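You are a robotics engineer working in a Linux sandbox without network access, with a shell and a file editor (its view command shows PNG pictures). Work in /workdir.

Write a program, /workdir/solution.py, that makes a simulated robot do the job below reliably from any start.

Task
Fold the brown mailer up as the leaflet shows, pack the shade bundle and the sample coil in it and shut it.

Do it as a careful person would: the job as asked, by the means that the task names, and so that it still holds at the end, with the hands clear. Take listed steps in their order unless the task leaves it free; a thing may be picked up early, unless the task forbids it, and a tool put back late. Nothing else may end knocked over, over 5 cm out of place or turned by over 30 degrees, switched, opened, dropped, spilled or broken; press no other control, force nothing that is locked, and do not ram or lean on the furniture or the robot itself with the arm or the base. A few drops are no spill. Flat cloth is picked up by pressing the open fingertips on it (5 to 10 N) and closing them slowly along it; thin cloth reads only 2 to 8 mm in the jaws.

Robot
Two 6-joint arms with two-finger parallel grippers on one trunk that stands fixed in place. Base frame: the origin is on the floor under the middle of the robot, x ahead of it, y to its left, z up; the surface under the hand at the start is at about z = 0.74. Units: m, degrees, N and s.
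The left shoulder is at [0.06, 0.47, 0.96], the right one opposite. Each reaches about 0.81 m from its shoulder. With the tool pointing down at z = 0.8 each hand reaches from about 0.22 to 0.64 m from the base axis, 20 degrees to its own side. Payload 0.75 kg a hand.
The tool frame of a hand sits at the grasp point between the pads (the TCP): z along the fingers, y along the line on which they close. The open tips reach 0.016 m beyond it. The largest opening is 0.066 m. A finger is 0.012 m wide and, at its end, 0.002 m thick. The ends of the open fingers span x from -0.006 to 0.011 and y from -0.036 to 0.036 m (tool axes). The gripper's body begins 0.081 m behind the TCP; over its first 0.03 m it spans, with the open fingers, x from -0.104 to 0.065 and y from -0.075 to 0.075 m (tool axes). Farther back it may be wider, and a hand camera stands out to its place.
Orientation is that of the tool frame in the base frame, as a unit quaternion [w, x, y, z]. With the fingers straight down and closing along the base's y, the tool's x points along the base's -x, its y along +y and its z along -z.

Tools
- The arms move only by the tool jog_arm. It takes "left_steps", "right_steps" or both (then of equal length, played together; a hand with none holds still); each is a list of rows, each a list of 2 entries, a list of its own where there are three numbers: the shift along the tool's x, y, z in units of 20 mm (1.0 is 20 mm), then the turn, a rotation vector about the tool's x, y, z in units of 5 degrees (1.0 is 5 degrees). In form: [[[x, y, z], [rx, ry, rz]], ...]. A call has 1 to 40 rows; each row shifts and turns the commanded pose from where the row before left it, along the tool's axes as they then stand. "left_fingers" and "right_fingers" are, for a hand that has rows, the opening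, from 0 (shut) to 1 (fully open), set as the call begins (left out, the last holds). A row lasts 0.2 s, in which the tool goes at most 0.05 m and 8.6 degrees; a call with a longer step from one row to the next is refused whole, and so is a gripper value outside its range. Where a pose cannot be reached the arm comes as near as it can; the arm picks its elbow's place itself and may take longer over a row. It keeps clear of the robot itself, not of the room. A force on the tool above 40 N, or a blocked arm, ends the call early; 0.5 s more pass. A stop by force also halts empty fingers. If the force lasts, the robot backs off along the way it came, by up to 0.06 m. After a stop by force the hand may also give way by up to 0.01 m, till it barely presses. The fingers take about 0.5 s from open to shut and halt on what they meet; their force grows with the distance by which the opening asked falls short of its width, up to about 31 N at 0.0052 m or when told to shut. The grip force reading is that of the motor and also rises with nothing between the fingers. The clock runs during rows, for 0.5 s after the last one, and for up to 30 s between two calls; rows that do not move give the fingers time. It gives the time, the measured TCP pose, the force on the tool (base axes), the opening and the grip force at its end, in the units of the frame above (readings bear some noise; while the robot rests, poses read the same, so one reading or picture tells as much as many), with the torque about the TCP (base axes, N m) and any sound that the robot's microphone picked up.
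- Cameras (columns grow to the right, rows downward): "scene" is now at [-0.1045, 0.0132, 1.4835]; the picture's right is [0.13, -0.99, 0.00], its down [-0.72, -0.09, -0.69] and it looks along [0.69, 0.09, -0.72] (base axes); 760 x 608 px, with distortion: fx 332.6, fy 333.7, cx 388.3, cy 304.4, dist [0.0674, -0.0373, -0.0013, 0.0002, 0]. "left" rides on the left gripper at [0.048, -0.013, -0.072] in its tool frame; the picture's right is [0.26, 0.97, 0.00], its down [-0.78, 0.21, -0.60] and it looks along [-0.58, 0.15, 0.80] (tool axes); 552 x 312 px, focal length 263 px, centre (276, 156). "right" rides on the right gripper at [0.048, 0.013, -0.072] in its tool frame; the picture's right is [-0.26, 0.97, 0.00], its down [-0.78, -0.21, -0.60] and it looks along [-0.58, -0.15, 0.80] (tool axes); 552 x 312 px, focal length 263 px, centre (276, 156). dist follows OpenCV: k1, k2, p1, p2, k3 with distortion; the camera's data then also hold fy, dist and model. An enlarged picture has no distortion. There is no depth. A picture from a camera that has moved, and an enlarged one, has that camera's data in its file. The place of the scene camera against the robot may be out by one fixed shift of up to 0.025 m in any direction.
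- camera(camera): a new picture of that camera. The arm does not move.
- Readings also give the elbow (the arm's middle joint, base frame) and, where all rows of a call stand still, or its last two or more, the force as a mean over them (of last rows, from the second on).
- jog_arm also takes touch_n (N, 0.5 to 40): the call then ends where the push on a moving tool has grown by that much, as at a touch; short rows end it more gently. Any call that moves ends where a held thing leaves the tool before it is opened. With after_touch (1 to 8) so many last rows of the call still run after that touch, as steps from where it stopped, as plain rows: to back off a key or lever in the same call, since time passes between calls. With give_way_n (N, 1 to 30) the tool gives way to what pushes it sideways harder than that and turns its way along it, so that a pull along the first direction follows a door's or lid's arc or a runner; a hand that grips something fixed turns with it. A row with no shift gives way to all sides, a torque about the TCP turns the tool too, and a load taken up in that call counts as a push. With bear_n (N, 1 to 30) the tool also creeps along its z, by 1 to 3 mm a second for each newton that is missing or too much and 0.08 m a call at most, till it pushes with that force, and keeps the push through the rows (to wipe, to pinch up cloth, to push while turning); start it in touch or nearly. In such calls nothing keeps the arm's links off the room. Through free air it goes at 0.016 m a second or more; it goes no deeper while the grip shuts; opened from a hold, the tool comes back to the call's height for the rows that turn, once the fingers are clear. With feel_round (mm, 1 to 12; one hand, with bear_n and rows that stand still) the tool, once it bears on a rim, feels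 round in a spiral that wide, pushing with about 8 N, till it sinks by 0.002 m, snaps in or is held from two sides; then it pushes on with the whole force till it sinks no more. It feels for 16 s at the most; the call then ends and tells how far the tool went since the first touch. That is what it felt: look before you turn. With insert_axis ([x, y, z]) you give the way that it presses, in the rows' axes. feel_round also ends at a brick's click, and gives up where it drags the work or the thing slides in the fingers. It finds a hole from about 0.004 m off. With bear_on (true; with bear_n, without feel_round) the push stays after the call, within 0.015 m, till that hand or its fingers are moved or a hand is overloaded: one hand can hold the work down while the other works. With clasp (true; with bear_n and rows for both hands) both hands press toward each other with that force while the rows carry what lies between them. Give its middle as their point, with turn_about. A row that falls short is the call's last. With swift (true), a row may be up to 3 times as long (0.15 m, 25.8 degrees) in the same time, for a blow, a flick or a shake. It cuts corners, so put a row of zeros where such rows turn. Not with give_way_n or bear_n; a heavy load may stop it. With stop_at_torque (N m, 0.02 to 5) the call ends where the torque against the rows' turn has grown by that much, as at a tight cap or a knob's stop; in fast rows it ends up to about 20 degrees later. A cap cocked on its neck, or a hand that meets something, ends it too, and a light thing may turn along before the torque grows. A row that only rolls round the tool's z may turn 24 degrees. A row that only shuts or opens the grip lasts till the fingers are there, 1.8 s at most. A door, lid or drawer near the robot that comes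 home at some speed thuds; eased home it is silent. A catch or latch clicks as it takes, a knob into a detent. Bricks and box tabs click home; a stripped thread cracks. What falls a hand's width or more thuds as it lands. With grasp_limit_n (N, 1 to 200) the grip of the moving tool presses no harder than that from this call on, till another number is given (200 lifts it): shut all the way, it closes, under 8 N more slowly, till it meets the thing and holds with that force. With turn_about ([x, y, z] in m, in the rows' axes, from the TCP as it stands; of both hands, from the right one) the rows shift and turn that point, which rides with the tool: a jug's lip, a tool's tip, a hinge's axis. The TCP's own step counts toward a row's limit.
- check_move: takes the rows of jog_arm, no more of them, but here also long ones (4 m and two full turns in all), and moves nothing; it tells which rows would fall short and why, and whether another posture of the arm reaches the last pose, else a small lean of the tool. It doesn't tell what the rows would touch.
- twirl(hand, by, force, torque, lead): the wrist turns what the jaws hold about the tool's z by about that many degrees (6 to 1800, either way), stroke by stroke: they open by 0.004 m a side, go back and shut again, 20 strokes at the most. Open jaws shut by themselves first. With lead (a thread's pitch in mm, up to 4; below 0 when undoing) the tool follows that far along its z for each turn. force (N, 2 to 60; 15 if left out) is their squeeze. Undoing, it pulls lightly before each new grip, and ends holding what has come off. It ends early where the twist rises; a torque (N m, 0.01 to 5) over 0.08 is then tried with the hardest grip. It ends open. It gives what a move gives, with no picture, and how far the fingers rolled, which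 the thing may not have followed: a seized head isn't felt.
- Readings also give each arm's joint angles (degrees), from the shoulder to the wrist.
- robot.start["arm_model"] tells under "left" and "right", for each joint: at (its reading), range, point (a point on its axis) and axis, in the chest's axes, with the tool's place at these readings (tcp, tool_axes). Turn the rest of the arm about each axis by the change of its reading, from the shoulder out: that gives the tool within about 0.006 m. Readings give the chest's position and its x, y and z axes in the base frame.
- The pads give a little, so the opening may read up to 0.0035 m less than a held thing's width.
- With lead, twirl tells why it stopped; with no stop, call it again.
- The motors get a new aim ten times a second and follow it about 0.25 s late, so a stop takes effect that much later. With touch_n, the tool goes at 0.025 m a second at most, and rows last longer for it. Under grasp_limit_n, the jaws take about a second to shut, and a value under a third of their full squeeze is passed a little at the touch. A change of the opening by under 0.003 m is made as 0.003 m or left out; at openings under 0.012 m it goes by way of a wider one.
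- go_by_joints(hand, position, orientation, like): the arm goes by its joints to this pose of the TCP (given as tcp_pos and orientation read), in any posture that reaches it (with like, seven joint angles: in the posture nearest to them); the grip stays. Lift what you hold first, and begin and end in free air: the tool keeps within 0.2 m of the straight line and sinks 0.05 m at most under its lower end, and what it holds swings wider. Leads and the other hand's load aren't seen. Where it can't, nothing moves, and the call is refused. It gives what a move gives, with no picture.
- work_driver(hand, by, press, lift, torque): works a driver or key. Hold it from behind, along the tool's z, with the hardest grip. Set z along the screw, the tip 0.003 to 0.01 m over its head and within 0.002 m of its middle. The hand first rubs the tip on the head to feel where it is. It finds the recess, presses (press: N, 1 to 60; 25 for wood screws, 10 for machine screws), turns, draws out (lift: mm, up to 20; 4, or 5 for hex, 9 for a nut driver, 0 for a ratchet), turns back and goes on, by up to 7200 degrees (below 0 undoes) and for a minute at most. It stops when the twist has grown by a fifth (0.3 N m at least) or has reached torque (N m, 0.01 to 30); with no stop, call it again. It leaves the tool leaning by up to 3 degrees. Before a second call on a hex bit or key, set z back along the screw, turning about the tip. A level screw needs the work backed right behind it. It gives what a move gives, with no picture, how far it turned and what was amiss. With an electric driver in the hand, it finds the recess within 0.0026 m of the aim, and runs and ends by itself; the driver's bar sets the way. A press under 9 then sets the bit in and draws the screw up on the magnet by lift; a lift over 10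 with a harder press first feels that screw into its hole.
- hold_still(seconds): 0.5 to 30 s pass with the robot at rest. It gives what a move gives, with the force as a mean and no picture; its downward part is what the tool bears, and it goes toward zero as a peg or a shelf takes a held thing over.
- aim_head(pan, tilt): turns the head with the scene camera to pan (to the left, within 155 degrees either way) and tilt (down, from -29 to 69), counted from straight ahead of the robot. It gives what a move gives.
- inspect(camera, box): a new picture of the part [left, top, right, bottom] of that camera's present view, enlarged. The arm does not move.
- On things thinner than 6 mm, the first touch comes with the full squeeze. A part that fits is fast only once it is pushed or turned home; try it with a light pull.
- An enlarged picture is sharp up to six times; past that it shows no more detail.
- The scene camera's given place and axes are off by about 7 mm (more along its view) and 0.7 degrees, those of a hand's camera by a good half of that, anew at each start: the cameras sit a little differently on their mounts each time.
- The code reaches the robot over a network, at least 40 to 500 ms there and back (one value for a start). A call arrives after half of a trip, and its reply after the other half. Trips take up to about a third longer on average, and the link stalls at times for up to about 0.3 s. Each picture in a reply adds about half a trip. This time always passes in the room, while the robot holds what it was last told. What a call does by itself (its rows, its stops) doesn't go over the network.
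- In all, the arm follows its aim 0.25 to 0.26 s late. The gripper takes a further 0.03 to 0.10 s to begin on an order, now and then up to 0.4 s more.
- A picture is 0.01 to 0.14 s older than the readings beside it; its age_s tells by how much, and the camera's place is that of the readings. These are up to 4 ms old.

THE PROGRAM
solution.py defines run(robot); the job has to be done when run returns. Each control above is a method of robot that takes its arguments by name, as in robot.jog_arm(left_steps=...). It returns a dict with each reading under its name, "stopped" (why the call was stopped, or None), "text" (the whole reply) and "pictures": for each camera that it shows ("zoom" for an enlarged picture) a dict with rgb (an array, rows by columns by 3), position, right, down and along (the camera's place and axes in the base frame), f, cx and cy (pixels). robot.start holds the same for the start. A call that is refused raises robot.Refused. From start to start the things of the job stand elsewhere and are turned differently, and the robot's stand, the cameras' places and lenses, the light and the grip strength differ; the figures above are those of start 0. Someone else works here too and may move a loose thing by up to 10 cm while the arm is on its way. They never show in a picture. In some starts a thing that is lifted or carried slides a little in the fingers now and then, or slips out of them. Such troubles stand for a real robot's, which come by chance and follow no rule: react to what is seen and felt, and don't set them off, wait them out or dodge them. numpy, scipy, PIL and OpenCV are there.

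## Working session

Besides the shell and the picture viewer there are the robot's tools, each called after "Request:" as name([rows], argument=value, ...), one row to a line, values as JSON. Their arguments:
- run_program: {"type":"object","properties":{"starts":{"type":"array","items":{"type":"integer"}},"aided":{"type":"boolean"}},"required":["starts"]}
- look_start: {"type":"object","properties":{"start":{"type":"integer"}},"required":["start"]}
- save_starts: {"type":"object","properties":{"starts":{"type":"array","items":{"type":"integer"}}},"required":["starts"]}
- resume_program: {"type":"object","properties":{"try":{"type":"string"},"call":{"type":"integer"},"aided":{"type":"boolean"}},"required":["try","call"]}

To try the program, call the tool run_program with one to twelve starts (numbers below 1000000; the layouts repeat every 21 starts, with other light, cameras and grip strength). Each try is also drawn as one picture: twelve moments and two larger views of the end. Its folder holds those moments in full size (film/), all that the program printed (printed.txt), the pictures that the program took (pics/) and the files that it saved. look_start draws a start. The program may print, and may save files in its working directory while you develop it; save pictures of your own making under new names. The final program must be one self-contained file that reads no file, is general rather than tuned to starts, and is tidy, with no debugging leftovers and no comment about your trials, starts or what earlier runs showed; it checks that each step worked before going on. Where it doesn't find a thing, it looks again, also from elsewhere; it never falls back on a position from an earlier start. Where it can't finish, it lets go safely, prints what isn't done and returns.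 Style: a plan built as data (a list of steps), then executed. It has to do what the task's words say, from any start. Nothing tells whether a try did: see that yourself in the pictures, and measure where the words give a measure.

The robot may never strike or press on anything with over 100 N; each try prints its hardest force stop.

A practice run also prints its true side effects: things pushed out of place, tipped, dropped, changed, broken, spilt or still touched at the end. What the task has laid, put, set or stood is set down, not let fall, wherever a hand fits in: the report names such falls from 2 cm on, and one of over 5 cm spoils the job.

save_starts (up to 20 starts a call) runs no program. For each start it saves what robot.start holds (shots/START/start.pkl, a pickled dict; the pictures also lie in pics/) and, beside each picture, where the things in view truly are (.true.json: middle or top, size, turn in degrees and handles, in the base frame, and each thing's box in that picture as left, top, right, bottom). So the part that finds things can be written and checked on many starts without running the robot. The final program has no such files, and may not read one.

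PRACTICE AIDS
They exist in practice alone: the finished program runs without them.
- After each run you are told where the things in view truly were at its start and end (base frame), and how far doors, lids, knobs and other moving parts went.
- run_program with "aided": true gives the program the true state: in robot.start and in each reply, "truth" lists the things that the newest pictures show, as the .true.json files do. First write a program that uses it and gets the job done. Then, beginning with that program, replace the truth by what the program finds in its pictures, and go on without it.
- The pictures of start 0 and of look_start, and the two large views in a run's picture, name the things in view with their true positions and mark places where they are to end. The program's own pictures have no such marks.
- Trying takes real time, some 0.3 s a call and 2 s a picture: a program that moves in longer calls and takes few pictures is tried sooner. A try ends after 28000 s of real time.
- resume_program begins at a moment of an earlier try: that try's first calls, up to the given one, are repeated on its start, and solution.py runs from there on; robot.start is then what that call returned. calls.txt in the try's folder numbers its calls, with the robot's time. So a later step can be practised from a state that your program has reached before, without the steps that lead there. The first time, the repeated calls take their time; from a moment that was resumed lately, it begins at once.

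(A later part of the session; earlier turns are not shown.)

Request:
run_program(starts=[1000,1001,1002,1003,1004,1005,1006,1007,1008,1009,1010,1011], aided=false)

```text
start 1000: the program ran to its end; ended at 1135 s after 410 calls; force stops 0; side effects: none; picture: runs/107_start1000/film.png
truly, at the start (base frame, m): brown mailer middle [0.334, -0.081, 0.741], turned -119.0 degrees; shade bundle middle [0.395, -0.364, 0.748], turned -169.0 degrees; brown mailer inside top [0.337, -0.083, 0.743], turned -119.0 degrees; sample coil middle [0.505, 0.374, 0.749], turned -166.0 degrees; brown mailer left front ear middle [0.318, 0.056, 0.741], turned to -0.0 degrees (shut 90.0, open 0.0); brown mailer left outer wall middle [0.393, 0.027, 0.741], turned to -0.0 degrees (shut 90.0, open 0.0); brown mailer left wall top middle [0.408, 0.056, 0.741], turned to -0.0 degrees (shut 90.0, open 0.0); brown mailer left inner wall middle [0.424, 0.084, 0.741], turned to -0.0 degrees (shut 90.0, open 0.0); brown mailer front wall middle [0.263, -0.042, 0.741], turned to 0.0 degrees (shut 90.0, open 0.0); brown mailer right back ear middle [0.35, -0.218, 0.741], turned to 0.0 degrees (shut 90.0, open 0.0); brown mailer left back ear middle [0.458, -0.02, 0.741], turned to 0.0 degrees (shut 90.0, open 0.0); brown mailer back wall middle [0.405, -0.12, 0.741], turned to -0.0 degrees (shut 90.0, open 0.0); brown mailer right lid wing middle [0.426, -0.249, 0.741], turned to 0.0 degrees (shut 90.0, open 0.0); brown mailer right outer wall middle [0.275, -0.189, 0.741], turned to -0.0 degrees (shut 90.0, open 0.0); brown mailer lid middle [0.475, -0.158, 0.741], turned to -0.0 degrees (shut 90.0, open 0.0); brown mailer right wall top middle [0.26, -0.218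, 0.741], turned to -0.0 degrees (shut 90.0, open 0.0)
truly, at the end (base frame, m): brown mailer middle [0.347, 0.0, 0.741], turned -88.0 degrees; brown mailer right wall top middle [0.351, -0.091, 0.801], turned to 88.2 degrees (shut 90.0, open 0.0); brown mailer left wall top middle [0.344, 0.09, 0.801], turned to 87.9 degrees (shut 90.0, open 0.0); brown mailer right outer wall middle [0.351, -0.094, 0.771], turned to 89.5 degrees (shut 90.0, open 0.0); brown mailer left outer wall middle [0.344, 0.093, 0.771], turned to 89.5 degrees (shut 90.0, open 0.0); brown mailer right front ear middle [0.322, -0.092, 0.77], turned to 89.4 degrees (shut 90.0, open 0.0); brown mailer left front ear middle [0.314, 0.088, 0.77], turned to 89.4 degrees (shut 90.0, open 0.0); brown mailer right inner wall middle [0.351, -0.087, 0.772], turned to 91.1 degrees (shut 90.0, open 0.0); brown mailer left inner wall middle [0.344, 0.086, 0.772], turned to 91.4 degrees (shut 90.0, open 0.0); brown mailer right lid wing middle [0.352, -0.079, 0.777], turned to 99.6 degrees (shut 90.0, open 0.0); brown mailer left lid wing middle [0.345, 0.078, 0.777], turned to 99.7 degrees (shut 90.0, open 0.0); brown mailer lid middle [0.348, 0.0, 0.798], turned to 91.5 degrees (shut 90.0, open 0.0); brown mailer front wall middle [0.295, -0.003, 0.771], turned to 89.3 degrees (shut 90.0, open 0.0); brown mailer tuck flap middle [0.299, -0.002, 0.77], turned to 88.1 degrees (shut 90.0, open 0.0); brown mailer back wall middle [0.398, 0.002, 0.771], turned to 91.2 degrees (shut 90.0, open 0.0)
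truly, parts that move: brown mailer left front ear turns from 90 (shut) to 0 (open) degrees: -0 at the start, -21 to 172 on the way, 89.4 at the end; brown mailer left outer wall turns from 90 (shut) to 0 (open) degrees: -0 at the start, -0 to 90.5 on the way, 89.5 at the end; brown mailer left wall top turns from 90 (shut) to 0 (open) degrees: -0 at the start, -0 to 99 on the way, 87.9 at the end; brown mailer left inner wall turns from 90 (shut) to 0 (open) degrees: -0 at the start, -0 to 111.7 on the way, 91.4 at the end; brown mailer front wall turns from 90 (shut) to 0 (open) degrees: 0 at the start, 0 to 143.9 on the way, 89.3 at the end; brown mailer right back ear turns from 90 (shut) to 0 (open) degrees: 0 at the start, -75 to 158.3 on the way, 89.5 at the end; brown mailer left back ear turns from 90 (shut) to 0 (open) degrees: 0 at the start, -75 to 162.5 on the way, 89.5 at the end; brown mailer back wall turns from 90 (shut) to 0 (open) degrees: -0 at the start, -0.6 to 160 on the way, 91.2 at the end
The mailer is folded, packed and shut.

start 1001: the program ran to its end; ended at 1143 s after 443 calls; force stops 0; side effects: none; picture: runs/107_start1001/film.png
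truly, at the start (base frame, m): brown mailer middle [0.446, -0.015, 0.741], turned 124.0 degrees; shade bundle middle [0.421, -0.378, 0.748], turned 159.0 degrees; brown mailer inside top [0.442, -0.018, 0.743], turned 124.0 degrees; sample coil middle [0.476, 0.289, 0.749], turned -86.0 degrees; brown mailer right wall top middle [0.359, 0.114, 0.741], turned to -0.0 degrees (shut 90.0, open 0.0); brown mailer right inner wall middle [0.341, 0.141, 0.741], turned to 0.0 degrees (shut 90.0, open 0.0); brown mailer right outer wall middle [0.377, 0.087, 0.741], turned to -0.0 degrees (shut 90.0, open 0.0); brown mailer right front ear middle [0.449, 0.122, 0.741], turned to -0.0 degrees (shut 90.0, open 0.0); brown mailer right back ear middle [0.317, 0.034, 0.741], turned to 0.0 degrees (shut 90.0, open 0.0); brown mailer front wall middle [0.513, 0.03, 0.741], turned to 0.0 degrees (shut 90.0, open 0.0); brown mailer back wall middle [0.378, -0.061, 0.741], turned to -0.0 degrees (shut 90.0, open 0.0); brown mailer right lid wing middle [0.255, -0.019, 0.741], turned to 0.0 degrees (shut 90.0, open 0.0); brown mailer left lid wing middle [0.37, -0.191, 0.741], turned to 0.0 degrees (shut 90.0, open 0.0); brown mailer tuck flap middle [0.25, -0.147, 0.741], turned to -0.0 degrees (shut 90.0, open 0.0); brown mailer lid middle [0.312, -0.105, 0.741], turned to -0.0 degrees (shut 90.0, open 0.0); brown mailer left back ear middle [0.442, -0.153, 0.741], turned to 0.0 degrees (shut 90.0, open 0.0)
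truly, at the end (base frame, m): brown mailer middle [0.357, 0.002, 0.741], turned -90.0 degrees; brown mailer left wall top middle [0.357, 0.092, 0.801], turned to 88.1 degrees (shut 90.0, open 0.0); brown mailer right wall top middle [0.358, -0.088, 0.8], turned to 90.9 degrees (shut 90.0, open 0.0); brown mailer left outer wall middle [0.357, 0.095, 0.771], turned to 89.5 degrees (shut 90.0, open 0.0); brown mailer left front ear middle [0.327, 0.092, 0.77], turned to 89.4 degrees (shut 90.0, open 0.0); brown mailer right outer wall middle [0.358, -0.092, 0.771], turned to 89.5 degrees (shut 90.0, open 0.0); brown mailer left inner wall middle [0.357, 0.088, 0.772], turned to 91.2 degrees (shut 90.0, open 0.0); brown mailer right front ear middle [0.328, -0.089, 0.77], turned to 89.4 degrees (shut 90.0, open 0.0); brown mailer left lid wing middle [0.358, 0.08, 0.777], turned to 99.4 degrees (shut 90.0, open 0.0); brown mailer right inner wall middle [0.358, -0.085, 0.772], turned to 88.4 degrees (shut 90.0, open 0.0); brown mailer right lid wing middle [0.359, -0.077, 0.777], turned to 99.4 degrees (shut 90.0, open 0.0); brown mailer lid middle [0.358, 0.002, 0.798], turned to 91.4 degrees (shut 90.0, open 0.0); brown mailer front wall middle [0.305, 0.001, 0.771], turned to 89.2 degrees (shut 90.0, open 0.0); brown mailer tuck flap middle [0.308, 0.001, 0.77], turned to 88.2 degrees (shut 90.0, open 0.0); brown mailer back wall middle [0.408, 0.002, 0.771], turned to 91.2 degrees (shut 90.0, open 0.0)
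truly, parts that move: brown mailer right wall top turns from 90 (shut) to 0 (open) degrees: -0 at the start, -0 to 98.9 on the way, 90.9 at the end; brown mailer right inner wall turns from 90 (shut) to 0 (open) degrees: 0 at the start, 0 to 110.4 on the way, 88.4 at the end; brown mailer right outer wall turns from 90 (shut) to 0 (open) degrees: -0 at the start, -0.2 to 90.5 on the way, 89.5 at the end; brown mailer right front ear turns from 90 (shut) to 0 (open) degrees: -0 at the start, -24.2 to 155 on the way, 89.4 at the end; brown mailer right back ear turns from 90 (shut) to 0 (open) degrees: 0 at the start, -73.8 to 160.9 on the way, 89.5 at the end; brown mailer front wall turns from 90 (shut) to 0 (open) degrees: 0 at the start, 0 to 145.1 on the way, 89.2 at the end; brown mailer back wall turns from 90 (shut) to 0 (open) degrees: -0 at the start, -0.6 to 159.6 on the way, 91.2 at the end; brown mailer right lid wing turns from 90 (shut) to 0 (open) degrees: 0 at the start, -11.9 to 172 on the way, 99.4 at the end
Could not pack the coil: the coil is not between the fingers
The mailer is folded, packed and shut.

start 1002: the program ran to its end; ended at 1034 s after 401 calls; force stops 0; side effects: none; picture: runs/107_start1002/film.png
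truly, at the start (base frame, m): brown mailer middle [0.393, 0.064, 0.741], turned 28.0 degrees; shade bundle middle [0.56, -0.28, 0.748], turned -24.0 degrees; brown mailer inside top [0.391, 0.067, 0.743], turned 28.0 degrees; sample coil middle [0.507, 0.28, 0.749], turned 57.0 degrees; brown mailer right lid wing middle [0.41, 0.254, 0.741], turned to 0.0 degrees (shut 90.0, open 0.0); brown mailer lid middle [0.318, 0.206, 0.741], turned to -0.0 degrees (shut 90.0, open 0.0); brown mailer right back ear middle [0.456, 0.186, 0.741], turned to 0.0 degrees (shut 90.0, open 0.0); brown mailer back wall middle [0.355, 0.136, 0.741], turned to -0.0 degrees (shut 90.0, open 0.0); brown mailer tuck flap middle [0.283, 0.273, 0.741], turned to -0.0 degrees (shut 90.0, open 0.0); brown mailer left front ear middle [0.33, -0.059, 0.741], turned to -0.0 degrees (shut 90.0, open 0.0); brown mailer right outer wall middle [0.502, 0.121, 0.741], turned to -0.0 degrees (shut 90.0, open 0.0); brown mailer left outer wall middle [0.284, 0.007, 0.741], turned to -0.0 degrees (shut 90.0, open 0.0); brown mailer left wall top middle [0.255, -0.009, 0.741], turned to -0.0 degrees (shut 90.0, open 0.0); brown mailer left inner wall middle [0.226, -0.023, 0.741], turned to -0.0 degrees (shut 90.0, open 0.0); brown mailer right wall top middle [0.531, 0.136, 0.741], turned to -0.0 degrees (shut 90.0, open 0.0); brown mailer left lid wing middle [0.227, 0.158, 0.741], turned to 0.0 degrees (shut 90.0, open 0.0)
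truly, at the end (base frame, m): brown mailer middle [0.35, -0.004, 0.741], turned -91.0 degrees; brown mailer left wall top middle [0.352, 0.086, 0.801], turned to 88.5 degrees (shut 90.0, open 0.0); brown mailer right wall top middle [0.348, -0.094, 0.801], turned to 89.4 degrees (shut 90.0, open 0.0); brown mailer left outer wall middle [0.352, 0.09, 0.771], turned to 89.5 degrees (shut 90.0, open 0.0); brown mailer right outer wall middle [0.348, -0.097, 0.771], turned to 89.5 degrees (shut 90.0, open 0.0); brown mailer left front ear middle [0.323, 0.087, 0.77], turned to 89.4 degrees (shut 90.0, open 0.0); brown mailer right front ear middle [0.319, -0.093, 0.77], turned to 89.4 degrees (shut 90.0, open 0.0); brown mailer left inner wall middle [0.352, 0.083, 0.772], turned to 90.8 degrees (shut 90.0, open 0.0); brown mailer right inner wall middle [0.348, -0.09, 0.772], turned to 89.9 degrees (shut 90.0, open 0.0); brown mailer left lid wing middle [0.353, 0.075, 0.777], turned to 99.2 degrees (shut 90.0, open 0.0); brown mailer right lid wing middle [0.349, -0.082, 0.777], turned to 99.1 degrees (shut 90.0, open 0.0); brown mailer lid middle [0.35, -0.004, 0.798], turned to 91.5 degrees (shut 90.0, open 0.0); brown mailer front wall middle [0.298, -0.003, 0.771], turned to 89.2 degrees (shut 90.0, open 0.0); brown mailer tuck flap middle [0.301, -0.003, 0.77], turned to 88.1 degrees (shut 90.0, open 0.0); brown mailer back wall middle [0.401, -0.005, 0.771], turned to 91.2 degrees (shut 90.0, open 0.0)
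truly, parts that move: brown mailer right lid wing turns from 90 (shut) to 0 (open) degrees: 0 at the start, -15.2 to 172 on the way, 99.1 at the end; brown mailer lid turns from 90 (shut) to 0 (open) degrees: -0 at the start, -73.9 to 91.5 on the way, 91.5 at the end; brown mailer right back ear turns from 90 (shut) to 0 (open) degrees: 0 at the start, -73.3 to 158.2 on the way, 89.5 at the end; brown mailer back wall turns from 90 (shut) to 0 (open) degrees: -0 at the start, -0.5 to 159.5 on the way, 91.2 at the end; brown mailer tuck flap turns from 90 (shut) to 0 (open) degrees: -0 at the start, -0 to 117 on the way, 88.1 at the end; brown mailer left front ear turns from 90 (shut) to 0 (open) degrees: -0 at the start, -25.2 to 156.8 on the way, 89.4 at the end; brown mailer right outer wall turns from 90 (shut) to 0 (open) degrees: -0 at the start, -0 to 90.4 on the way, 89.5 at the end; brown mailer left outer wall turns from 90 (shut) to 0 (open) degrees: -0 at the start, -0 to 90.5 on the way, 89.5 at the end
The mailer is folded, packed and shut.

start 1003: the program ran to its end; ended at 1071 s after 422 calls; force stops 0; side effects: none; picture: runs/107_start1003/film.png
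truly, at the start (base frame, m): brown mailer middle [0.428, 0.073, 0.741], turned 89.0 degrees; shade bundle middle [0.321, -0.32, 0.748], turned -51.0 degrees; brown mailer inside top [0.424, 0.073, 0.743], turned 89.0 degrees; sample coil middle [0.399, 0.38, 0.749], turned -148.0 degrees; brown mailer right back ear middle [0.351, 0.186, 0.741], turned to 0.0 degrees (shut 90.0, open 0.0); brown mailer right outer wall middle [0.43, 0.196, 0.741], turned to -0.0 degrees (shut 90.0, open 0.0); brown mailer right wall top middle [0.431, 0.229, 0.741], turned to -0.0 degrees (shut 90.0, open 0.0); brown mailer right inner wall middle [0.432, 0.261, 0.741], turned to -0.0 degrees (shut 90.0, open 0.0); brown mailer right lid wing middle [0.269, 0.179, 0.741], turned to 0.0 degrees (shut 90.0, open 0.0); brown mailer back wall middle [0.347, 0.074, 0.741], turned to -0.0 degrees (shut 90.0, open 0.0); brown mailer right front ear middle [0.51, 0.184, 0.741], turned to -0.0 degrees (shut 90.0, open 0.0); brown mailer lid middle [0.268, 0.075, 0.741], turned to -0.0 degrees (shut 90.0, open 0.0); brown mailer front wall middle [0.509, 0.071, 0.741], turned to 0.0 degrees (shut 90.0, open 0.0); brown mailer left lid wing middle [0.266, -0.028, 0.741], turned to 0.0 degrees (shut 90.0, open 0.0); brown mailer left back ear middle [0.347, -0.038, 0.741], turned to 0.0 degrees (shut 90.0, open 0.0); brown mailer left wall top middle [0.426, -0.083, 0.741], turned to -0.0 degrees (shut 90.0, open 0.0)
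truly, at the end (base frame, m): brown mailer middle [0.356, -0.005, 0.741], turned -89.0 degrees; brown mailer left wall top middle [0.355, 0.085, 0.8], turned to 91.0 degrees (shut 90.0, open 0.0); brown mailer right wall top middle [0.358, -0.095, 0.801], turned to 88.6 degrees (shut 90.0, open 0.0); brown mailer left outer wall middle [0.355, 0.089, 0.771], turned to 89.5 degrees (shut 90.0, open 0.0); brown mailer right outer wall middle [0.358, -0.098, 0.771], turned to 89.5 degrees (shut 90.0, open 0.0); brown mailer left front ear middle [0.325, 0.085, 0.77], turned to 89.4 degrees (shut 90.0, open 0.0); brown mailer right front ear middle [0.329, -0.095, 0.77], turned to 89.4 degrees (shut 90.0, open 0.0); brown mailer left inner wall middle [0.355, 0.082, 0.772], turned to 88.3 degrees (shut 90.0, open 0.0); brown mailer right inner wall middle [0.358, -0.091, 0.772], turned to 90.7 degrees (shut 90.0, open 0.0); brown mailer left lid wing middle [0.356, 0.074, 0.777], turned to 98.9 degrees (shut 90.0, open 0.0); brown mailer right lid wing middle [0.359, -0.083, 0.777], turned to 98.9 degrees (shut 90.0, open 0.0); brown mailer lid middle [0.357, -0.005, 0.798], turned to 91.5 degrees (shut 90.0, open 0.0); brown mailer front wall middle [0.304, -0.006, 0.771], turned to 89.2 degrees (shut 90.0, open 0.0); brown mailer tuck flap middle [0.308, -0.006, 0.77], turned to 88.1 degrees (shut 90.0, open 0.0); brown mailer back wall middle [0.407, -0.004, 0.771], turned to 91.2 degrees (shut 90.0, open 0.0)
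truly, parts that move: brown mailer right back ear turns from 90 (shut) to 0 (open) degrees: 0 at the start, -72.8 to 157.2 on the way, 89.5 at the end; brown mailer right outer wall turns from 90 (shut) to 0 (open) degrees: -0 at the start, -0 to 90.4 on the way, 89.5 at the end; brown mailer right wall top turns from 90 (shut) to 0 (open) degrees: -0 at the start, -0 to 97.9 on the way, 88.6 at the end; brown mailer right inner wall turns from 90 (shut) to 0 (open) degrees: -0 at the start, -0 to 111.1 on the way, 90.7 at the end; brown mailer right lid wing turns from 90 (shut) to 0 (open) degrees: 0 at the start, -16.7 to 172 on the way, 98.9 at the end; brown mailer back wall turns from 90 (shut) to 0 (open) degrees: -0 at the start, -0.5 to 159.3 on the way, 91.2 at the end; brown mailer right front ear turns from 90 (shut) to 0 (open) degrees: -0 at the start, -27.9 to 155.3 on the way, 89.4 at the end; brown mailer lid turns from 90 (shut) to 0 (open) degrees: -0 at the start, -74.9 to 91.5 on the way, 91.5 at the end
The mailer is folded, packed and shut.

start 1004: the program ran to its end; ended at 1087 s after 424 calls; force stops 0; side effects: none; picture: runs/107_start1004/film.png
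truly, at the start (base frame, m): brown mailer middle [0.398, 0.115, 0.741], turned -87.0 degrees; shade bundle middle [0.341, -0.301, 0.748], turned 80.0 degrees; brown mailer inside top [0.402, 0.115, 0.743], turned -87.0 degrees; sample coil middle [0.516, 0.324, 0.749], turned 1.0 degrees; brown mailer left inner wall middle [0.386, 0.302, 0.741], turned to -0.0 degrees (shut 90.0, open 0.0); brown mailer left wall top middle [0.388, 0.27, 0.741], turned to -0.0 degrees (shut 90.0, open 0.0); brown mailer left outer wall middle [0.39, 0.238, 0.741], turned to -0.0 degrees (shut 90.0, open 0.0); brown mailer left back ear middle [0.47, 0.232, 0.741], turned to 0.0 degrees (shut 90.0, open 0.0); brown mailer left front ear middle [0.311, 0.222, 0.741], turned to -0.0 degrees (shut 90.0, open 0.0); brown mailer left lid wing middle [0.552, 0.228, 0.741], turned to 0.0 degrees (shut 90.0, open 0.0); brown mailer right inner wall middle [0.409, -0.073, 0.741], turned to -0.0 degrees (shut 90.0, open 0.0); brown mailer right wall top middle [0.407, -0.041, 0.741], turned to -0.0 degrees (shut 90.0, open 0.0); brown mailer right front ear middle [0.325, -0.002, 0.741], turned to -0.0 degrees (shut 90.0, open 0.0); brown mailer right outer wall middle [0.405, -0.008, 0.741], turned to -0.0 degrees (shut 90.0, open 0.0); brown mailer back wall middle [0.479, 0.12, 0.741], turned to -0.0 degrees (shut 90.0, open 0.0); brown mailer right back ear middle [0.484, 0.007, 0.741], turned to 0.0 degrees (shut 90.0, open 0.0)
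truly, at the end (base frame, m): brown mailer middle [0.353, 0.002, 0.741], turned -90.0 degrees; brown mailer left wall top middle [0.352, 0.092, 0.801], turned to 88.2 degrees (shut 90.0, open 0.0); brown mailer right wall top middle [0.353, -0.088, 0.801], turned to 88.9 degrees (shut 90.0, open 0.0); brown mailer left outer wall middle [0.352, 0.096, 0.771], turned to 89.5 degrees (shut 90.0, open 0.0); brown mailer left front ear middle [0.322, 0.092, 0.77], turned to 89.4 degrees (shut 90.0, open 0.0); brown mailer right outer wall middle [0.353, -0.091, 0.771], turned to 89.5 degrees (shut 90.0, open 0.0); brown mailer left inner wall middle [0.352, 0.089, 0.772], turned to 91.1 degrees (shut 90.0, open 0.0); brown mailer right front ear middle [0.324, -0.088, 0.77], turned to 89.4 degrees (shut 90.0, open 0.0); brown mailer left lid wing middle [0.353, 0.081, 0.777], turned to 99.2 degrees (shut 90.0, open 0.0); brown mailer right inner wall middle [0.353, -0.084, 0.772], turned to 90.4 degrees (shut 90.0, open 0.0); brown mailer right lid wing middle [0.354, -0.076, 0.777], turned to 99.1 degrees (shut 90.0, open 0.0); brown mailer lid middle [0.353, 0.002, 0.798], turned to 91.4 degrees (shut 90.0, open 0.0); brown mailer front wall middle [0.301, 0.002, 0.771], turned to 89.2 degrees (shut 90.0, open 0.0); brown mailer tuck flap middle [0.304, 0.002, 0.77], turned to 88.1 degrees (shut 90.0, open 0.0); brown mailer back wall middle [0.403, 0.003, 0.771], turned to 91.2 degrees (shut 90.0, open 0.0)
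truly, parts that move: brown mailer left inner wall turns from 90 (shut) to 0 (open) degrees: -0 at the start, -0 to 111.6 on the way, 91.1 at the end; brown mailer left wall top turns from 90 (shut) to 0 (open) degrees: -0 at the start, -0 to 98.8 on the way, 88.2 at the end; brown mailer left outer wall turns from 90 (shut) to 0 (open) degrees: -0 at the start, -0 to 90.4 on the way, 89.5 at the end; brown mailer left back ear turns from 90 (shut) to 0 (open) degrees: 0 at the start, -75.7 to 156.7 on the way, 89.5 at the end; brown mailer left front ear turns from 90 (shut) to 0 (open) degrees: -0 at the start, -26.7 to 158.4 on the way, 89.4 at the end; brown mailer left lid wing turns from 90 (shut) to 0 (open) degrees: 0 at the start, -0.4 to 172 on the way, 99.2 at the end; brown mailer right inner wall turns from 90 (shut) to 0 (open) degrees: -0 at the start, -0 to 109.8 on the way, 90.4 at the end; brown mailer right wall top turns from 90 (shut) to 0 (open) degrees: -0 at the start, -0.1 to 98.8 on the way, 88.9 at the end
The mailer is folded, packed and shut.

start 1005: the program ran to its end; ended at 1104 s after 428 calls; force stops 0; side effects: none; picture: runs/107_start1005/film.png
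truly, at the start (base frame, m): brown mailer middle [0.365, -0.017, 0.741], turned 138.0 degrees; shade bundle middle [0.504, -0.343, 0.748], turned 154.0 degrees; brown mailer inside top [0.363, -0.02, 0.743], turned 138.0 degrees; sample coil middle [0.425, 0.289, 0.749], turned 170.0 degrees; brown mailer right front ear middle [0.335, 0.117, 0.741], turned to -0.0 degrees (shut 90.0, open 0.0); brown mailer right outer wall middle [0.274, 0.065, 0.741], turned to -0.0 degrees (shut 90.0, open 0.0); brown mailer right wall top middle [0.249, 0.087, 0.741], turned to -0.0 degrees (shut 90.0, open 0.0); brown mailer front wall middle [0.419, 0.043, 0.741], turned to 0.0 degrees (shut 90.0, open 0.0); brown mailer right inner wall middle [0.225, 0.108, 0.741], turned to -0.0 degrees (shut 90.0, open 0.0); brown mailer right back ear middle [0.229, -0.001, 0.741], turned to 0.0 degrees (shut 90.0, open 0.0); brown mailer left lid wing middle [0.335, -0.206, 0.741], turned to 0.0 degrees (shut 90.0, open 0.0); brown mailer lid middle [0.258, -0.137, 0.741], turned to -0.0 degrees (shut 90.0, open 0.0); brown mailer back wall middle [0.311, -0.077, 0.741], turned to -0.0 degrees (shut 90.0, open 0.0); brown mailer left back ear middle [0.396, -0.151, 0.741], turned to 0.0 degrees (shut 90.0, open 0.0); brown mailer tuck flap middle [0.208, -0.193, 0.741], turned to -0.0 degrees (shut 90.0, open 0.0); brown mailer left front ear middle [0.502, -0.033, 0.741], turned to -0.0 degrees (shut 90.0, open 0.0)
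truly, at the end (base frame, m): brown mailer middle [0.354, 0.0, 0.741], turned -90.0 degrees; brown mailer left wall top middle [0.353, 0.091, 0.801], turned to 87.9 degrees (shut 90.0, open 0.0); brown mailer right wall top middle [0.354, -0.09, 0.801], turned to 88.8 degrees (shut 90.0, open 0.0); brown mailer left outer wall middle [0.353, 0.094, 0.771], turned to 89.5 degrees (shut 90.0, open 0.0); brown mailer right outer wall middle [0.354, -0.093, 0.771], turned to 89.5 degrees (shut 90.0, open 0.0); brown mailer left front ear middle [0.324, 0.09, 0.77], turned to 89.4 degrees (shut 90.0, open 0.0); brown mailer right front ear middle [0.324, -0.09, 0.77], turned to 89.4 degrees (shut 90.0, open 0.0); brown mailer left inner wall middle [0.353, 0.087, 0.772], turned to 91.4 degrees (shut 90.0, open 0.0); brown mailer right inner wall middle [0.354, -0.086, 0.772], turned to 90.5 degrees (shut 90.0, open 0.0); brown mailer left lid wing middle [0.355, 0.079, 0.777], turned to 99.3 degrees (shut 90.0, open 0.0); brown mailer right lid wing middle [0.355, -0.078, 0.777], turned to 99.8 degrees (shut 90.0, open 0.0); brown mailer lid middle [0.354, 0.0, 0.798], turned to 91.5 degrees (shut 90.0, open 0.0); brown mailer front wall middle [0.302, 0.0, 0.771], turned to 89.2 degrees (shut 90.0, open 0.0); brown mailer tuck flap middle [0.305, 0.0, 0.77], turned to 88.1 degrees (shut 90.0, open 0.0); brown mailer back wall middle [0.404, 0.0, 0.771], turned to 91.2 degrees (shut 90.0, open 0.0)
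truly, parts that move: brown mailer right front ear turns from 90 (shut) to 0 (open) degrees: -0 at the start, -27.9 to 153.7 on the way, 89.4 at the end; brown mailer right outer wall turns from 90 (shut) to 0 (open) degrees: -0 at the start, -0 to 90.4 on the way, 89.5 at the end; brown mailer right wall top turns from 90 (shut) to 0 (open) degrees: -0 at the start, -0 to 98.5 on the way, 88.8 at the end; brown mailer front wall turns from 90 (shut) to 0 (open) degrees: 0 at the start, 0 to 146.6 on the way, 89.2 at the end; brown mailer right inner wall turns from 90 (shut) to 0 (open) degrees: -0 at the start, -0 to 111.3 on the way, 90.5 at the end; brown mailer right back ear turns from 90 (shut) to 0 (open) degrees: 0 at the start, -74.5 to 158.7 on the way, 89.5 at the end; brown mailer left lid wing turns from 90 (shut) to 0 (open) degrees: 0 at the start, -1.8 to 172 on the way, 99.3 at the end; brown mailer lid turns from 90 (shut) to 0 (open) degrees: -0 at the start, -75.4 to 91.5 on the way, 91.5 at the end
The mailer is folded, packed and shut.

start 1006: the program ran to its end; ended at 1094 s after 432 calls; force stops 0; side effects: none; picture: runs/107_start1006/film.png
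truly, at the start (base frame, m): brown mailer middle [0.38, -0.117, 0.741], turned -133.0 degrees; shade bundle middle [0.4, -0.409, 0.748], turned -52.0 degrees; brown mailer inside top [0.383, -0.119, 0.743], turned -133.0 degrees; sample coil middle [0.401, 0.346, 0.749], turned 3.0 degrees; brown mailer right lid wing middle [0.427, -0.302, 0.741], turned to 0.0 degrees (shut 90.0, open 0.0); brown mailer left front ear middle [0.4, 0.02, 0.741], turned to -0.0 degrees (shut 90.0, open 0.0); brown mailer right back ear middle [0.361, -0.253, 0.741], turned to 0.0 degrees (shut 90.0, open 0.0); brown mailer lid middle [0.497, -0.227, 0.741], turned to -0.0 degrees (shut 90.0, open 0.0); brown mailer front wall middle [0.322, -0.061, 0.741], turned to 0.0 degrees (shut 90.0, open 0.0); brown mailer tuck flap middle [0.553, -0.279, 0.741], turned to -0.0 degrees (shut 90.0, open 0.0); brown mailer back wall middle [0.44, -0.172, 0.741], turned to -0.0 degrees (shut 90.0, open 0.0); brown mailer left outer wall middle [0.465, -0.027, 0.741], turned to -0.0 degrees (shut 90.0, open 0.0); brown mailer left wall top middle [0.487, -0.003, 0.741], turned to -0.0 degrees (shut 90.0, open 0.0); brown mailer right outer wall middle [0.296, -0.206, 0.741], turned to -0.0 degrees (shut 90.0, open 0.0); brown mailer left inner wall middle [0.509, 0.02, 0.741], turned to -0.0 degrees (shut 90.0, open 0.0); brown mailer right wall top middle [0.274, -0.23, 0.741], turned to -0.0 degrees (shut 90.0, open 0.0)
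truly, at the end (base frame, m): brown mailer middle [0.361, 0.001, 0.741], turned -91.0 degrees; brown mailer left wall top middle [0.362, 0.091, 0.801], turned to 87.3 degrees (shut 90.0, open 0.0); brown mailer right wall top middle [0.36, -0.09, 0.801], turned to 87.9 degrees (shut 90.0, open 0.0); brown mailer left outer wall middle [0.362, 0.094, 0.771], turned to 89.5 degrees (shut 90.0, open 0.0); brown mailer left front ear middle [0.332, 0.091, 0.77], turned to 89.4 degrees (shut 90.0, open 0.0); brown mailer right outer wall middle [0.359, -0.093, 0.771], turned to 89.5 degrees (shut 90.0, open 0.0); brown mailer left inner wall middle [0.362, 0.087, 0.772], turned to 92.0 degrees (shut 90.0, open 0.0); brown mailer right front ear middle [0.33, -0.089, 0.77], turned to 89.4 degrees (shut 90.0, open 0.0); brown mailer right inner wall middle [0.36, -0.086, 0.772], turned to 91.4 degrees (shut 90.0, open 0.0); brown mailer left lid wing middle [0.363, 0.079, 0.777], turned to 99.2 degrees (shut 90.0, open 0.0); brown mailer right lid wing middle [0.361, -0.078, 0.777], turned to 99.4 degrees (shut 90.0, open 0.0); brown mailer lid middle [0.361, 0.001, 0.798], turned to 91.4 degrees (shut 90.0, open 0.0); brown mailer front wall middle [0.309, 0.001, 0.771], turned to 89.2 degrees (shut 90.0, open 0.0); brown mailer tuck flap middle [0.312, 0.001, 0.77], turned to 88.1 degrees (shut 90.0, open 0.0); brown mailer back wall middle [0.412, 0.0, 0.771], turned to 91.2 degrees (shut 90.0, open 0.0)
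truly, parts that move: brown mailer right lid wing turns from 90 (shut) to 0 (open) degrees: 0 at the start, -12.5 to 172 on the way, 99.4 at the end; brown mailer left front ear turns from 90 (shut) to 0 (open) degrees: -0 at the start, -27.1 to 155.3 on the way, 89.4 at the end; brown mailer right back ear turns from 90 (shut) to 0 (open) degrees: 0 at the start, -58.9 to 160.5 on the way, 89.5 at the end; brown mailer lid turns from 90 (shut) to 0 (open) degrees: -0 at the start, -70.3 to 91.5 on the way, 91.4 at the end; brown mailer front wall turns from 90 (shut) to 0 (open) degrees: 0 at the start, -0.1 to 146.1 on the way, 89.2 at the end; brown mailer tuck flap turns from 90 (shut) to 0 (open) degrees: -0 at the start, -0 to 118.4 on the way, 88.1 at the end; brown mailer back wall turns from 90 (shut) to 0 (open) degrees: -0 at the start, -0.7 to 155 on the way, 91.2 at the end; brown mailer left outer wall turns from 90 (shut) to 0 (open) degrees: -0 at the start, -0 to 90.4 on the way, 89.5 at the end
Could not move the bundle out of the way: the bundle is not between the fingers
The mailer is folded, packed and shut.

start 1007: the program ran to its end; ended at 1002 s after 400 calls; force stops 0; side effects: none; picture: runs/107_start1007/film.png
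truly, at the start (base frame, m): brown mailer middle [0.437, 0.093, 0.741], turned 116.0 degrees; shade bundle middle [0.542, -0.272, 0.748], turned 63.0 degrees; brown mailer inside top [0.433, 0.091, 0.743], turned 116.0 degrees; sample coil middle [0.589, 0.289, 0.749], turned 139.0 degrees; brown mailer right inner wall middle [0.355, 0.262, 0.741], turned to 0.0 degrees (shut 90.0, open 0.0); brown mailer right wall top middle [0.369, 0.233, 0.741], turned to 0.0 degrees (shut 90.0, open 0.0); brown mailer right outer wall middle [0.383, 0.204, 0.741], turned to -0.0 degrees (shut 90.0, open 0.0); brown mailer right front ear middle [0.459, 0.229, 0.741], turned to -0.0 degrees (shut 90.0, open 0.0); brown mailer right back ear middle [0.316, 0.16, 0.741], turned to 0.0 degrees (shut 90.0, open 0.0); brown mailer right lid wing middle [0.247, 0.116, 0.741], turned to 0.0 degrees (shut 90.0, open 0.0); brown mailer front wall middle [0.509, 0.128, 0.741], turned to 0.0 degrees (shut 90.0, open 0.0); brown mailer back wall middle [0.364, 0.058, 0.741], turned to -0.0 degrees (shut 90.0, open 0.0); brown mailer left lid wing middle [0.337, -0.07, 0.741], turned to 0.0 degrees (shut 90.0, open 0.0); brown mailer tuck flap middle [0.224, -0.01, 0.741], turned to -0.0 degrees (shut 90.0, open 0.0); brown mailer lid middle [0.292, 0.023, 0.741], turned to -0.0 degrees (shut 90.0, open 0.0); brown mailer left back ear middle [0.414, -0.043, 0.741], turned to 0.0 degrees (shut 90.0, open 0.0)
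truly, at the end (base frame, m): brown mailer middle [0.362, 0.003, 0.741], turned -89.0 degrees; brown mailer right wall top middle [0.364, -0.087, 0.801], turned to 88.3 degrees (shut 90.0, open 0.0); brown mailer left wall top middle [0.36, 0.093, 0.801], turned to 87.5 degrees (shut 90.0, open 0.0); brown mailer right outer wall middle [0.364, -0.09, 0.771], turned to 89.5 degrees (shut 90.0, open 0.0); brown mailer left outer wall middle [0.36, 0.097, 0.771], turned to 89.5 degrees (shut 90.0, open 0.0); brown mailer left front ear middle [0.331, 0.093, 0.77], turned to 89.4 degrees (shut 90.0, open 0.0); brown mailer right inner wall middle [0.364, -0.083, 0.772], turned to 91.0 degrees (shut 90.0, open 0.0); brown mailer left inner wall middle [0.36, 0.09, 0.772], turned to 91.8 degrees (shut 90.0, open 0.0); brown mailer right lid wing middle [0.365, -0.075, 0.777], turned to 99.1 degrees (shut 90.0, open 0.0); brown mailer left lid wing middle [0.362, 0.082, 0.777], turned to 98.8 degrees (shut 90.0, open 0.0); brown mailer lid middle [0.363, 0.003, 0.798], turned to 91.5 degrees (shut 90.0, open 0.0); brown mailer front wall middle [0.31, 0.002, 0.771], turned to 89.2 degrees (shut 90.0, open 0.0); brown mailer tuck flap middle [0.313, 0.002, 0.77], turned to 88.1 degrees (shut 90.0, open 0.0); brown mailer back wall middle [0.413, 0.004, 0.771], turned to 91.2 degrees (shut 90.0, open 0.0)
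truly, parts that move: brown mailer right inner wall turns from 90 (shut) to 0 (open) degrees: 0 at the start, 0 to 111.4 on the way, 91 at the end; brown mailer right wall top turns from 90 (shut) to 0 (open) degrees: 0 at the start, -0.1 to 98.5 on the way, 88.3 at the end; brown mailer right outer wall turns from 90 (shut) to 0 (open) degrees: -0 at the start, -0.3 to 90.5 on the way, 89.5 at the end; brown mailer right front ear turns from 90 (shut) to 0 (open) degrees: -0 at the start, -25 to 154.9 on the way, 89.4 at the end; brown mailer right back ear turns from 90 (shut) to 0 (open) degrees: 0 at the start, -68.9 to 162.8 on the way, 89.5 at the end; brown mailer right lid wing turns from 90 (shut) to 0 (open) degrees: 0 at the start, -16.3 to 172 on the way, 99.1 at the end; brown mailer front wall turns from 90 (shut) to 0 (open) degrees: 0 at the start, 0 to 145.4 on the way, 89.2 at the end; brown mailer back wall turns from 90 (shut) to 0 (open) degrees: -0 at the start, -0.6 to 158.1 on the way, 91.2 at the end
The mailer is folded, packed and shut.

start 1008: the program ran to its end; ended at 1123 s after 419 calls; force stops 0; side effects: none; picture: runs/107_start1008/film.png
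truly, at the start (base frame, m): brown mailer middle [0.385, -0.102, 0.741], turned -122.0 degrees; shade bundle middle [0.429, -0.404, 0.748], turned -104.0 degrees; brown mailer inside top [0.388, -0.105, 0.743], turned -122.0 degrees; sample coil middle [0.318, 0.335, 0.749], turned 111.0 degrees; brown mailer right back ear middle [0.393, -0.24, 0.741], turned to 0.0 degrees (shut 90.0, open 0.0); brown mailer right wall top middle [0.302, -0.234, 0.741], turned to -0.0 degrees (shut 90.0, open 0.0); brown mailer right outer wall middle [0.32, -0.207, 0.741], turned to -0.0 degrees (shut 90.0, open 0.0); brown mailer right inner wall middle [0.285, -0.261, 0.741], turned to -0.0 degrees (shut 90.0, open 0.0); brown mailer left front ear middle [0.377, 0.035, 0.741], turned to -0.0 degrees (shut 90.0, open 0.0); brown mailer right lid wing middle [0.466, -0.275, 0.741], turned to 0.0 degrees (shut 90.0, open 0.0); brown mailer left outer wall middle [0.45, 0.002, 0.741], turned to -0.0 degrees (shut 90.0, open 0.0); brown mailer left wall top middle [0.468, 0.03, 0.741], turned to -0.0 degrees (shut 90.0, open 0.0); brown mailer right front ear middle [0.258, -0.155, 0.741], turned to -0.0 degrees (shut 90.0, open 0.0); brown mailer front wall middle [0.317, -0.059, 0.741], turned to 0.0 degrees (shut 90.0, open 0.0); brown mailer left inner wall middle [0.485, 0.057, 0.741], turned to -0.0 degrees (shut 90.0, open 0.0); brown mailer back wall middle [0.454, -0.146, 0.741], turned to -0.0 degrees (shut 90.0, open 0.0)
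truly, at the end (base frame, m): brown mailer middle [0.349, -0.005, 0.741], turned -89.0 degrees; brown mailer left wall top middle [0.347, 0.085, 0.801], turned to 88.7 degrees (shut 90.0, open 0.0); brown mailer right wall top middle [0.35, -0.095, 0.801], turned to 89.0 degrees (shut 90.0, open 0.0); brown mailer left outer wall middle [0.347, 0.088, 0.771], turned to 89.5 degrees (shut 90.0, open 0.0); brown mailer left front ear middle [0.318, 0.084, 0.77], turned to 89.4 degrees (shut 90.0, open 0.0); brown mailer left inner wall middle [0.347, 0.081, 0.772], turned to 90.6 degrees (shut 90.0, open 0.0); brown mailer right outer wall middle [0.35, -0.099, 0.771], turned to 89.5 degrees (shut 90.0, open 0.0); brown mailer right front ear middle [0.321, -0.096, 0.77], turned to 89.4 degrees (shut 90.0, open 0.0); brown mailer left lid wing middle [0.349, 0.073, 0.777], turned to 99.6 degrees (shut 90.0, open 0.0); brown mailer right inner wall middle [0.35, -0.092, 0.772], turned to 90.3 degrees (shut 90.0, open 0.0); brown mailer right lid wing middle [0.351, -0.084, 0.777], turned to 99.6 degrees (shut 90.0, open 0.0); brown mailer lid middle [0.349, -0.005, 0.798], turned to 91.5 degrees (shut 90.0, open 0.0); brown mailer front wall middle [0.297, -0.006, 0.771], turned to 89.2 degrees (shut 90.0, open 0.0); brown mailer tuck flap middle [0.3, -0.006, 0.77], turned to 88.1 degrees (shut 90.0, open 0.0); brown mailer back wall middle [0.4, -0.004, 0.771], turned to 91.2 degrees (shut 90.0, open 0.0)
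truly, parts that move: brown mailer right back ear turns from 90 (shut) to 0 (open) degrees: 0 at the start, -68.5 to 156.2 on the way, 89.5 at the end; brown mailer right wall top turns from 90 (shut) to 0 (open) degrees: -0 at the start, -0.1 to 98.1 on the way, 89 at the end; brown mailer right outer wall turns from 90 (shut) to 0 (open) degrees: -0 at the start, -0 to 90.4 on the way, 89.5 at the end; brown mailer right inner wall turns from 90 (shut) to 0 (open) degrees: -0 at the start, -0 to 111 on the way, 90.3 at the end; brown mailer left front ear turns from 90 (shut) to 0 (open) degrees: -0 at the start, -23.3 to 154.2 on the way, 89.4 at the end; brown mailer right lid wing turns from 90 (shut) to 0 (open) degrees: 0 at the start, -14.1 to 172 on the way, 99.6 at the end; brown mailer left outer wall turns from 90 (shut) to 0 (open) degrees: -0 at the start, -0 to 90.5 on the way, 89.5 at the end; brown mailer left wall top turns from 90 (shut) to 0 (open) degrees: -0 at the start, -0 to 99 on the way, 88.7 at the end
The mailer is folded, packed and shut.

start 1009: the program ran to its end; ended at 1085 s after 420 calls; force stops 0; side effects: none; picture: runs/107_start1009/film.png
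truly, at the start (base frame, m): brown mailer middle [0.38, 0.037, 0.741], turned -148.0 degrees; shade bundle middle [0.279, -0.205, 0.748], turned 177.0 degrees; brown mailer inside top [0.383, 0.034, 0.743], turned -148.0 degrees; sample coil middle [0.384, 0.309, 0.749], turned 29.0 degrees; brown mailer left front ear middle [0.433, 0.165, 0.741], turned to -0.0 degrees (shut 90.0, open 0.0); brown mailer front wall middle [0.337, 0.105, 0.741], turned to 0.0 degrees (shut 90.0, open 0.0); brown mailer right wall top middle [0.249, -0.047, 0.741], turned to -0.0 degrees (shut 90.0, open 0.0); brown mailer right inner wall middle [0.222, -0.064, 0.741], turned to 0.0 degrees (shut 90.0, open 0.0); brown mailer right outer wall middle [0.277, -0.029, 0.741], turned to -0.0 degrees (shut 90.0, open 0.0); brown mailer right back ear middle [0.328, -0.09, 0.741], turned to 0.0 degrees (shut 90.0, open 0.0); brown mailer right lid wing middle [0.379, -0.154, 0.741], turned to 0.0 degrees (shut 90.0, open 0.0); brown mailer right front ear middle [0.243, 0.044, 0.741], turned to -0.0 degrees (shut 90.0, open 0.0); brown mailer left outer wall middle [0.484, 0.103, 0.741], turned to -0.0 degrees (shut 90.0, open 0.0); brown mailer left wall top middle [0.512, 0.121, 0.741], turned to -0.0 degrees (shut 90.0, open 0.0); brown mailer back wall middle [0.424, -0.031, 0.741], turned to -0.0 degrees (shut 90.0, open 0.0); brown mailer left inner wall middle [0.539, 0.138, 0.741], turned to -0.0 degrees (shut 90.0, open 0.0)
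truly, at the end (base frame, m): brown mailer middle [0.352, -0.002, 0.741], turned -89.0 degrees; brown mailer left wall top middle [0.351, 0.088, 0.801], turned to 88.1 degrees (shut 90.0, open 0.0); brown mailer right wall top middle [0.353, -0.092, 0.801], turned to 89.1 degrees (shut 90.0, open 0.0); brown mailer left outer wall middle [0.351, 0.092, 0.771], turned to 89.5 degrees (shut 90.0, open 0.0); brown mailer right outer wall middle [0.353, -0.095, 0.771], turned to 89.5 degrees (shut 90.0, open 0.0); brown mailer left front ear middle [0.322, 0.088, 0.77], turned to 89.4 degrees (shut 90.0, open 0.0); brown mailer right front ear middle [0.323, -0.092, 0.77], turned to 89.4 degrees (shut 90.0, open 0.0); brown mailer left inner wall middle [0.351, 0.085, 0.772], turned to 91.2 degrees (shut 90.0, open 0.0); brown mailer right inner wall middle [0.353, -0.088, 0.772], turned to 90.2 degrees (shut 90.0, open 0.0); brown mailer left lid wing middle [0.352, 0.077, 0.777], turned to 99.6 degrees (shut 90.0, open 0.0); brown mailer right lid wing middle [0.354, -0.08, 0.777], turned to 99.6 degrees (shut 90.0, open 0.0); brown mailer lid middle [0.352, -0.002, 0.798], turned to 91.5 degrees (shut 90.0, open 0.0); brown mailer front wall middle [0.3, -0.002, 0.771], turned to 89.2 degrees (shut 90.0, open 0.0); brown mailer tuck flap middle [0.303, -0.002, 0.77], turned to 88.1 degrees (shut 90.0, open 0.0); brown mailer back wall middle [0.403, -0.001, 0.771], turned to 91.2 degrees (shut 90.0, open 0.0); leaflet middle [0.721, 0.174, 0.873], turned -84.0 degrees
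truly, parts that move: brown mailer left front ear turns from 90 (shut) to 0 (open) degrees: -0 at the start, -30.7 to 154 on the way, 89.4 at the end; brown mailer front wall turns from 90 (shut) to 0 (open) degrees: 0 at the start, 0 to 147.6 on the way, 89.2 at the end; brown mailer right wall top turns from 90 (shut) to 0 (open) degrees: -0 at the start, -0.1 to 98.9 on the way, 89.1 at the end; brown mailer right inner wall turns from 90 (shut) to 0 (open) degrees: 0 at the start, 0 to 110.6 on the way, 90.2 at the end; brown mailer right outer wall turns from 90 (shut) to 0 (open) degrees: -0 at the start, -0 to 90.5 on the way, 89.5 at the end; brown mailer right back ear turns from 90 (shut) to 0 (open) degrees: 0 at the start, -70.6 to 162.4 on the way, 89.5 at the end; brown mailer right lid wing turns from 90 (shut) to 0 (open) degrees: 0 at the start, -14.3 to 172 on the way, 99.6 at the end; brown mailer right front ear turns from 90 (shut) to 0 (open) degrees: -0 at the start, -30.7 to 154.1 on the way, 89.4 at the end
The mailer is folded, packed and shut.

start 1010: the program ran to its end; ended at 1002 s after 406 calls; force stops 0; side effects: none; picture: runs/107_start1010/film.png
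truly, at the start (base frame, m): brown mailer middle [0.341, -0.035, 0.741], turned -90.0 degrees; shade bundle middle [0.622, -0.321, 0.748], turned -50.0 degrees; brown mailer inside top [0.345, -0.035, 0.743], turned -90.0 degrees; sample coil middle [0.448, 0.323, 0.749], turned 30.0 degrees; brown mailer left inner wall middle [0.341, 0.153, 0.741], turned to -0.0 degrees (shut 90.0, open 0.0); brown mailer left wall top middle [0.341, 0.121, 0.741], turned to -0.0 degrees (shut 90.0, open 0.0); brown mailer left outer wall middle [0.341, 0.088, 0.741], turned to -0.0 degrees (shut 90.0, open 0.0); brown mailer left front ear middle [0.262, 0.077, 0.741], turned to -0.0 degrees (shut 90.0, open 0.0); brown mailer left back ear middle [0.421, 0.078, 0.741], turned to 0.0 degrees (shut 90.0, open 0.0); brown mailer front wall middle [0.261, -0.035, 0.741], turned to 0.0 degrees (shut 90.0, open 0.0); brown mailer left lid wing middle [0.502, 0.069, 0.741], turned to 0.0 degrees (shut 90.0, open 0.0); brown mailer back wall middle [0.423, -0.035, 0.741], turned to -0.0 degrees (shut 90.0, open 0.0); brown mailer lid middle [0.502, -0.035, 0.741], turned to -0.0 degrees (shut 90.0, open 0.0); brown mailer right front ear middle [0.262, -0.147, 0.741], turned to -0.0 degrees (shut 90.0, open 0.0); brown mailer right outer wall middle [0.342, -0.158, 0.741], turned to -0.0 degrees (shut 90.0, open 0.0); brown mailer right back ear middle [0.421, -0.147, 0.741], turned to 0.0 degrees (shut 90.0, open 0.0)
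truly, at the end (base frame, m): brown mailer middle [0.354, 0.002, 0.741], turned -90.0 degrees; brown mailer left wall top middle [0.354, 0.093, 0.801], turned to 89.0 degrees (shut 90.0, open 0.0); brown mailer right wall top middle [0.354, -0.088, 0.801], turned to 89.0 degrees (shut 90.0, open 0.0); brown mailer left outer wall middle [0.354, 0.096, 0.771], turned to 89.5 degrees (shut 90.0, open 0.0); brown mailer left front ear middle [0.325, 0.093, 0.77], turned to 89.4 degrees (shut 90.0, open 0.0); brown mailer left inner wall middle [0.354, 0.089, 0.772], turned to 90.3 degrees (shut 90.0, open 0.0); brown mailer right outer wall middle [0.354, -0.091, 0.771], turned to 89.5 degrees (shut 90.0, open 0.0); brown mailer left lid wing middle [0.355, 0.081, 0.777], turned to 99.3 degrees (shut 90.0, open 0.0); brown mailer right front ear middle [0.324, -0.088, 0.77], turned to 89.4 degrees (shut 90.0, open 0.0); brown mailer right inner wall middle [0.354, -0.084, 0.772], turned to 90.3 degrees (shut 90.0, open 0.0); brown mailer right lid wing middle [0.355, -0.076, 0.777], turned to 99.2 degrees (shut 90.0, open 0.0); brown mailer lid middle [0.354, 0.002, 0.798], turned to 91.5 degrees (shut 90.0, open 0.0); brown mailer front wall middle [0.302, 0.003, 0.771], turned to 89.2 degrees (shut 90.0, open 0.0); brown mailer tuck flap middle [0.305, 0.003, 0.77], turned to 88.1 degrees (shut 90.0, open 0.0); brown mailer back wall middle [0.405, 0.002, 0.771], turned to 91.2 degrees (shut 90.0, open 0.0)
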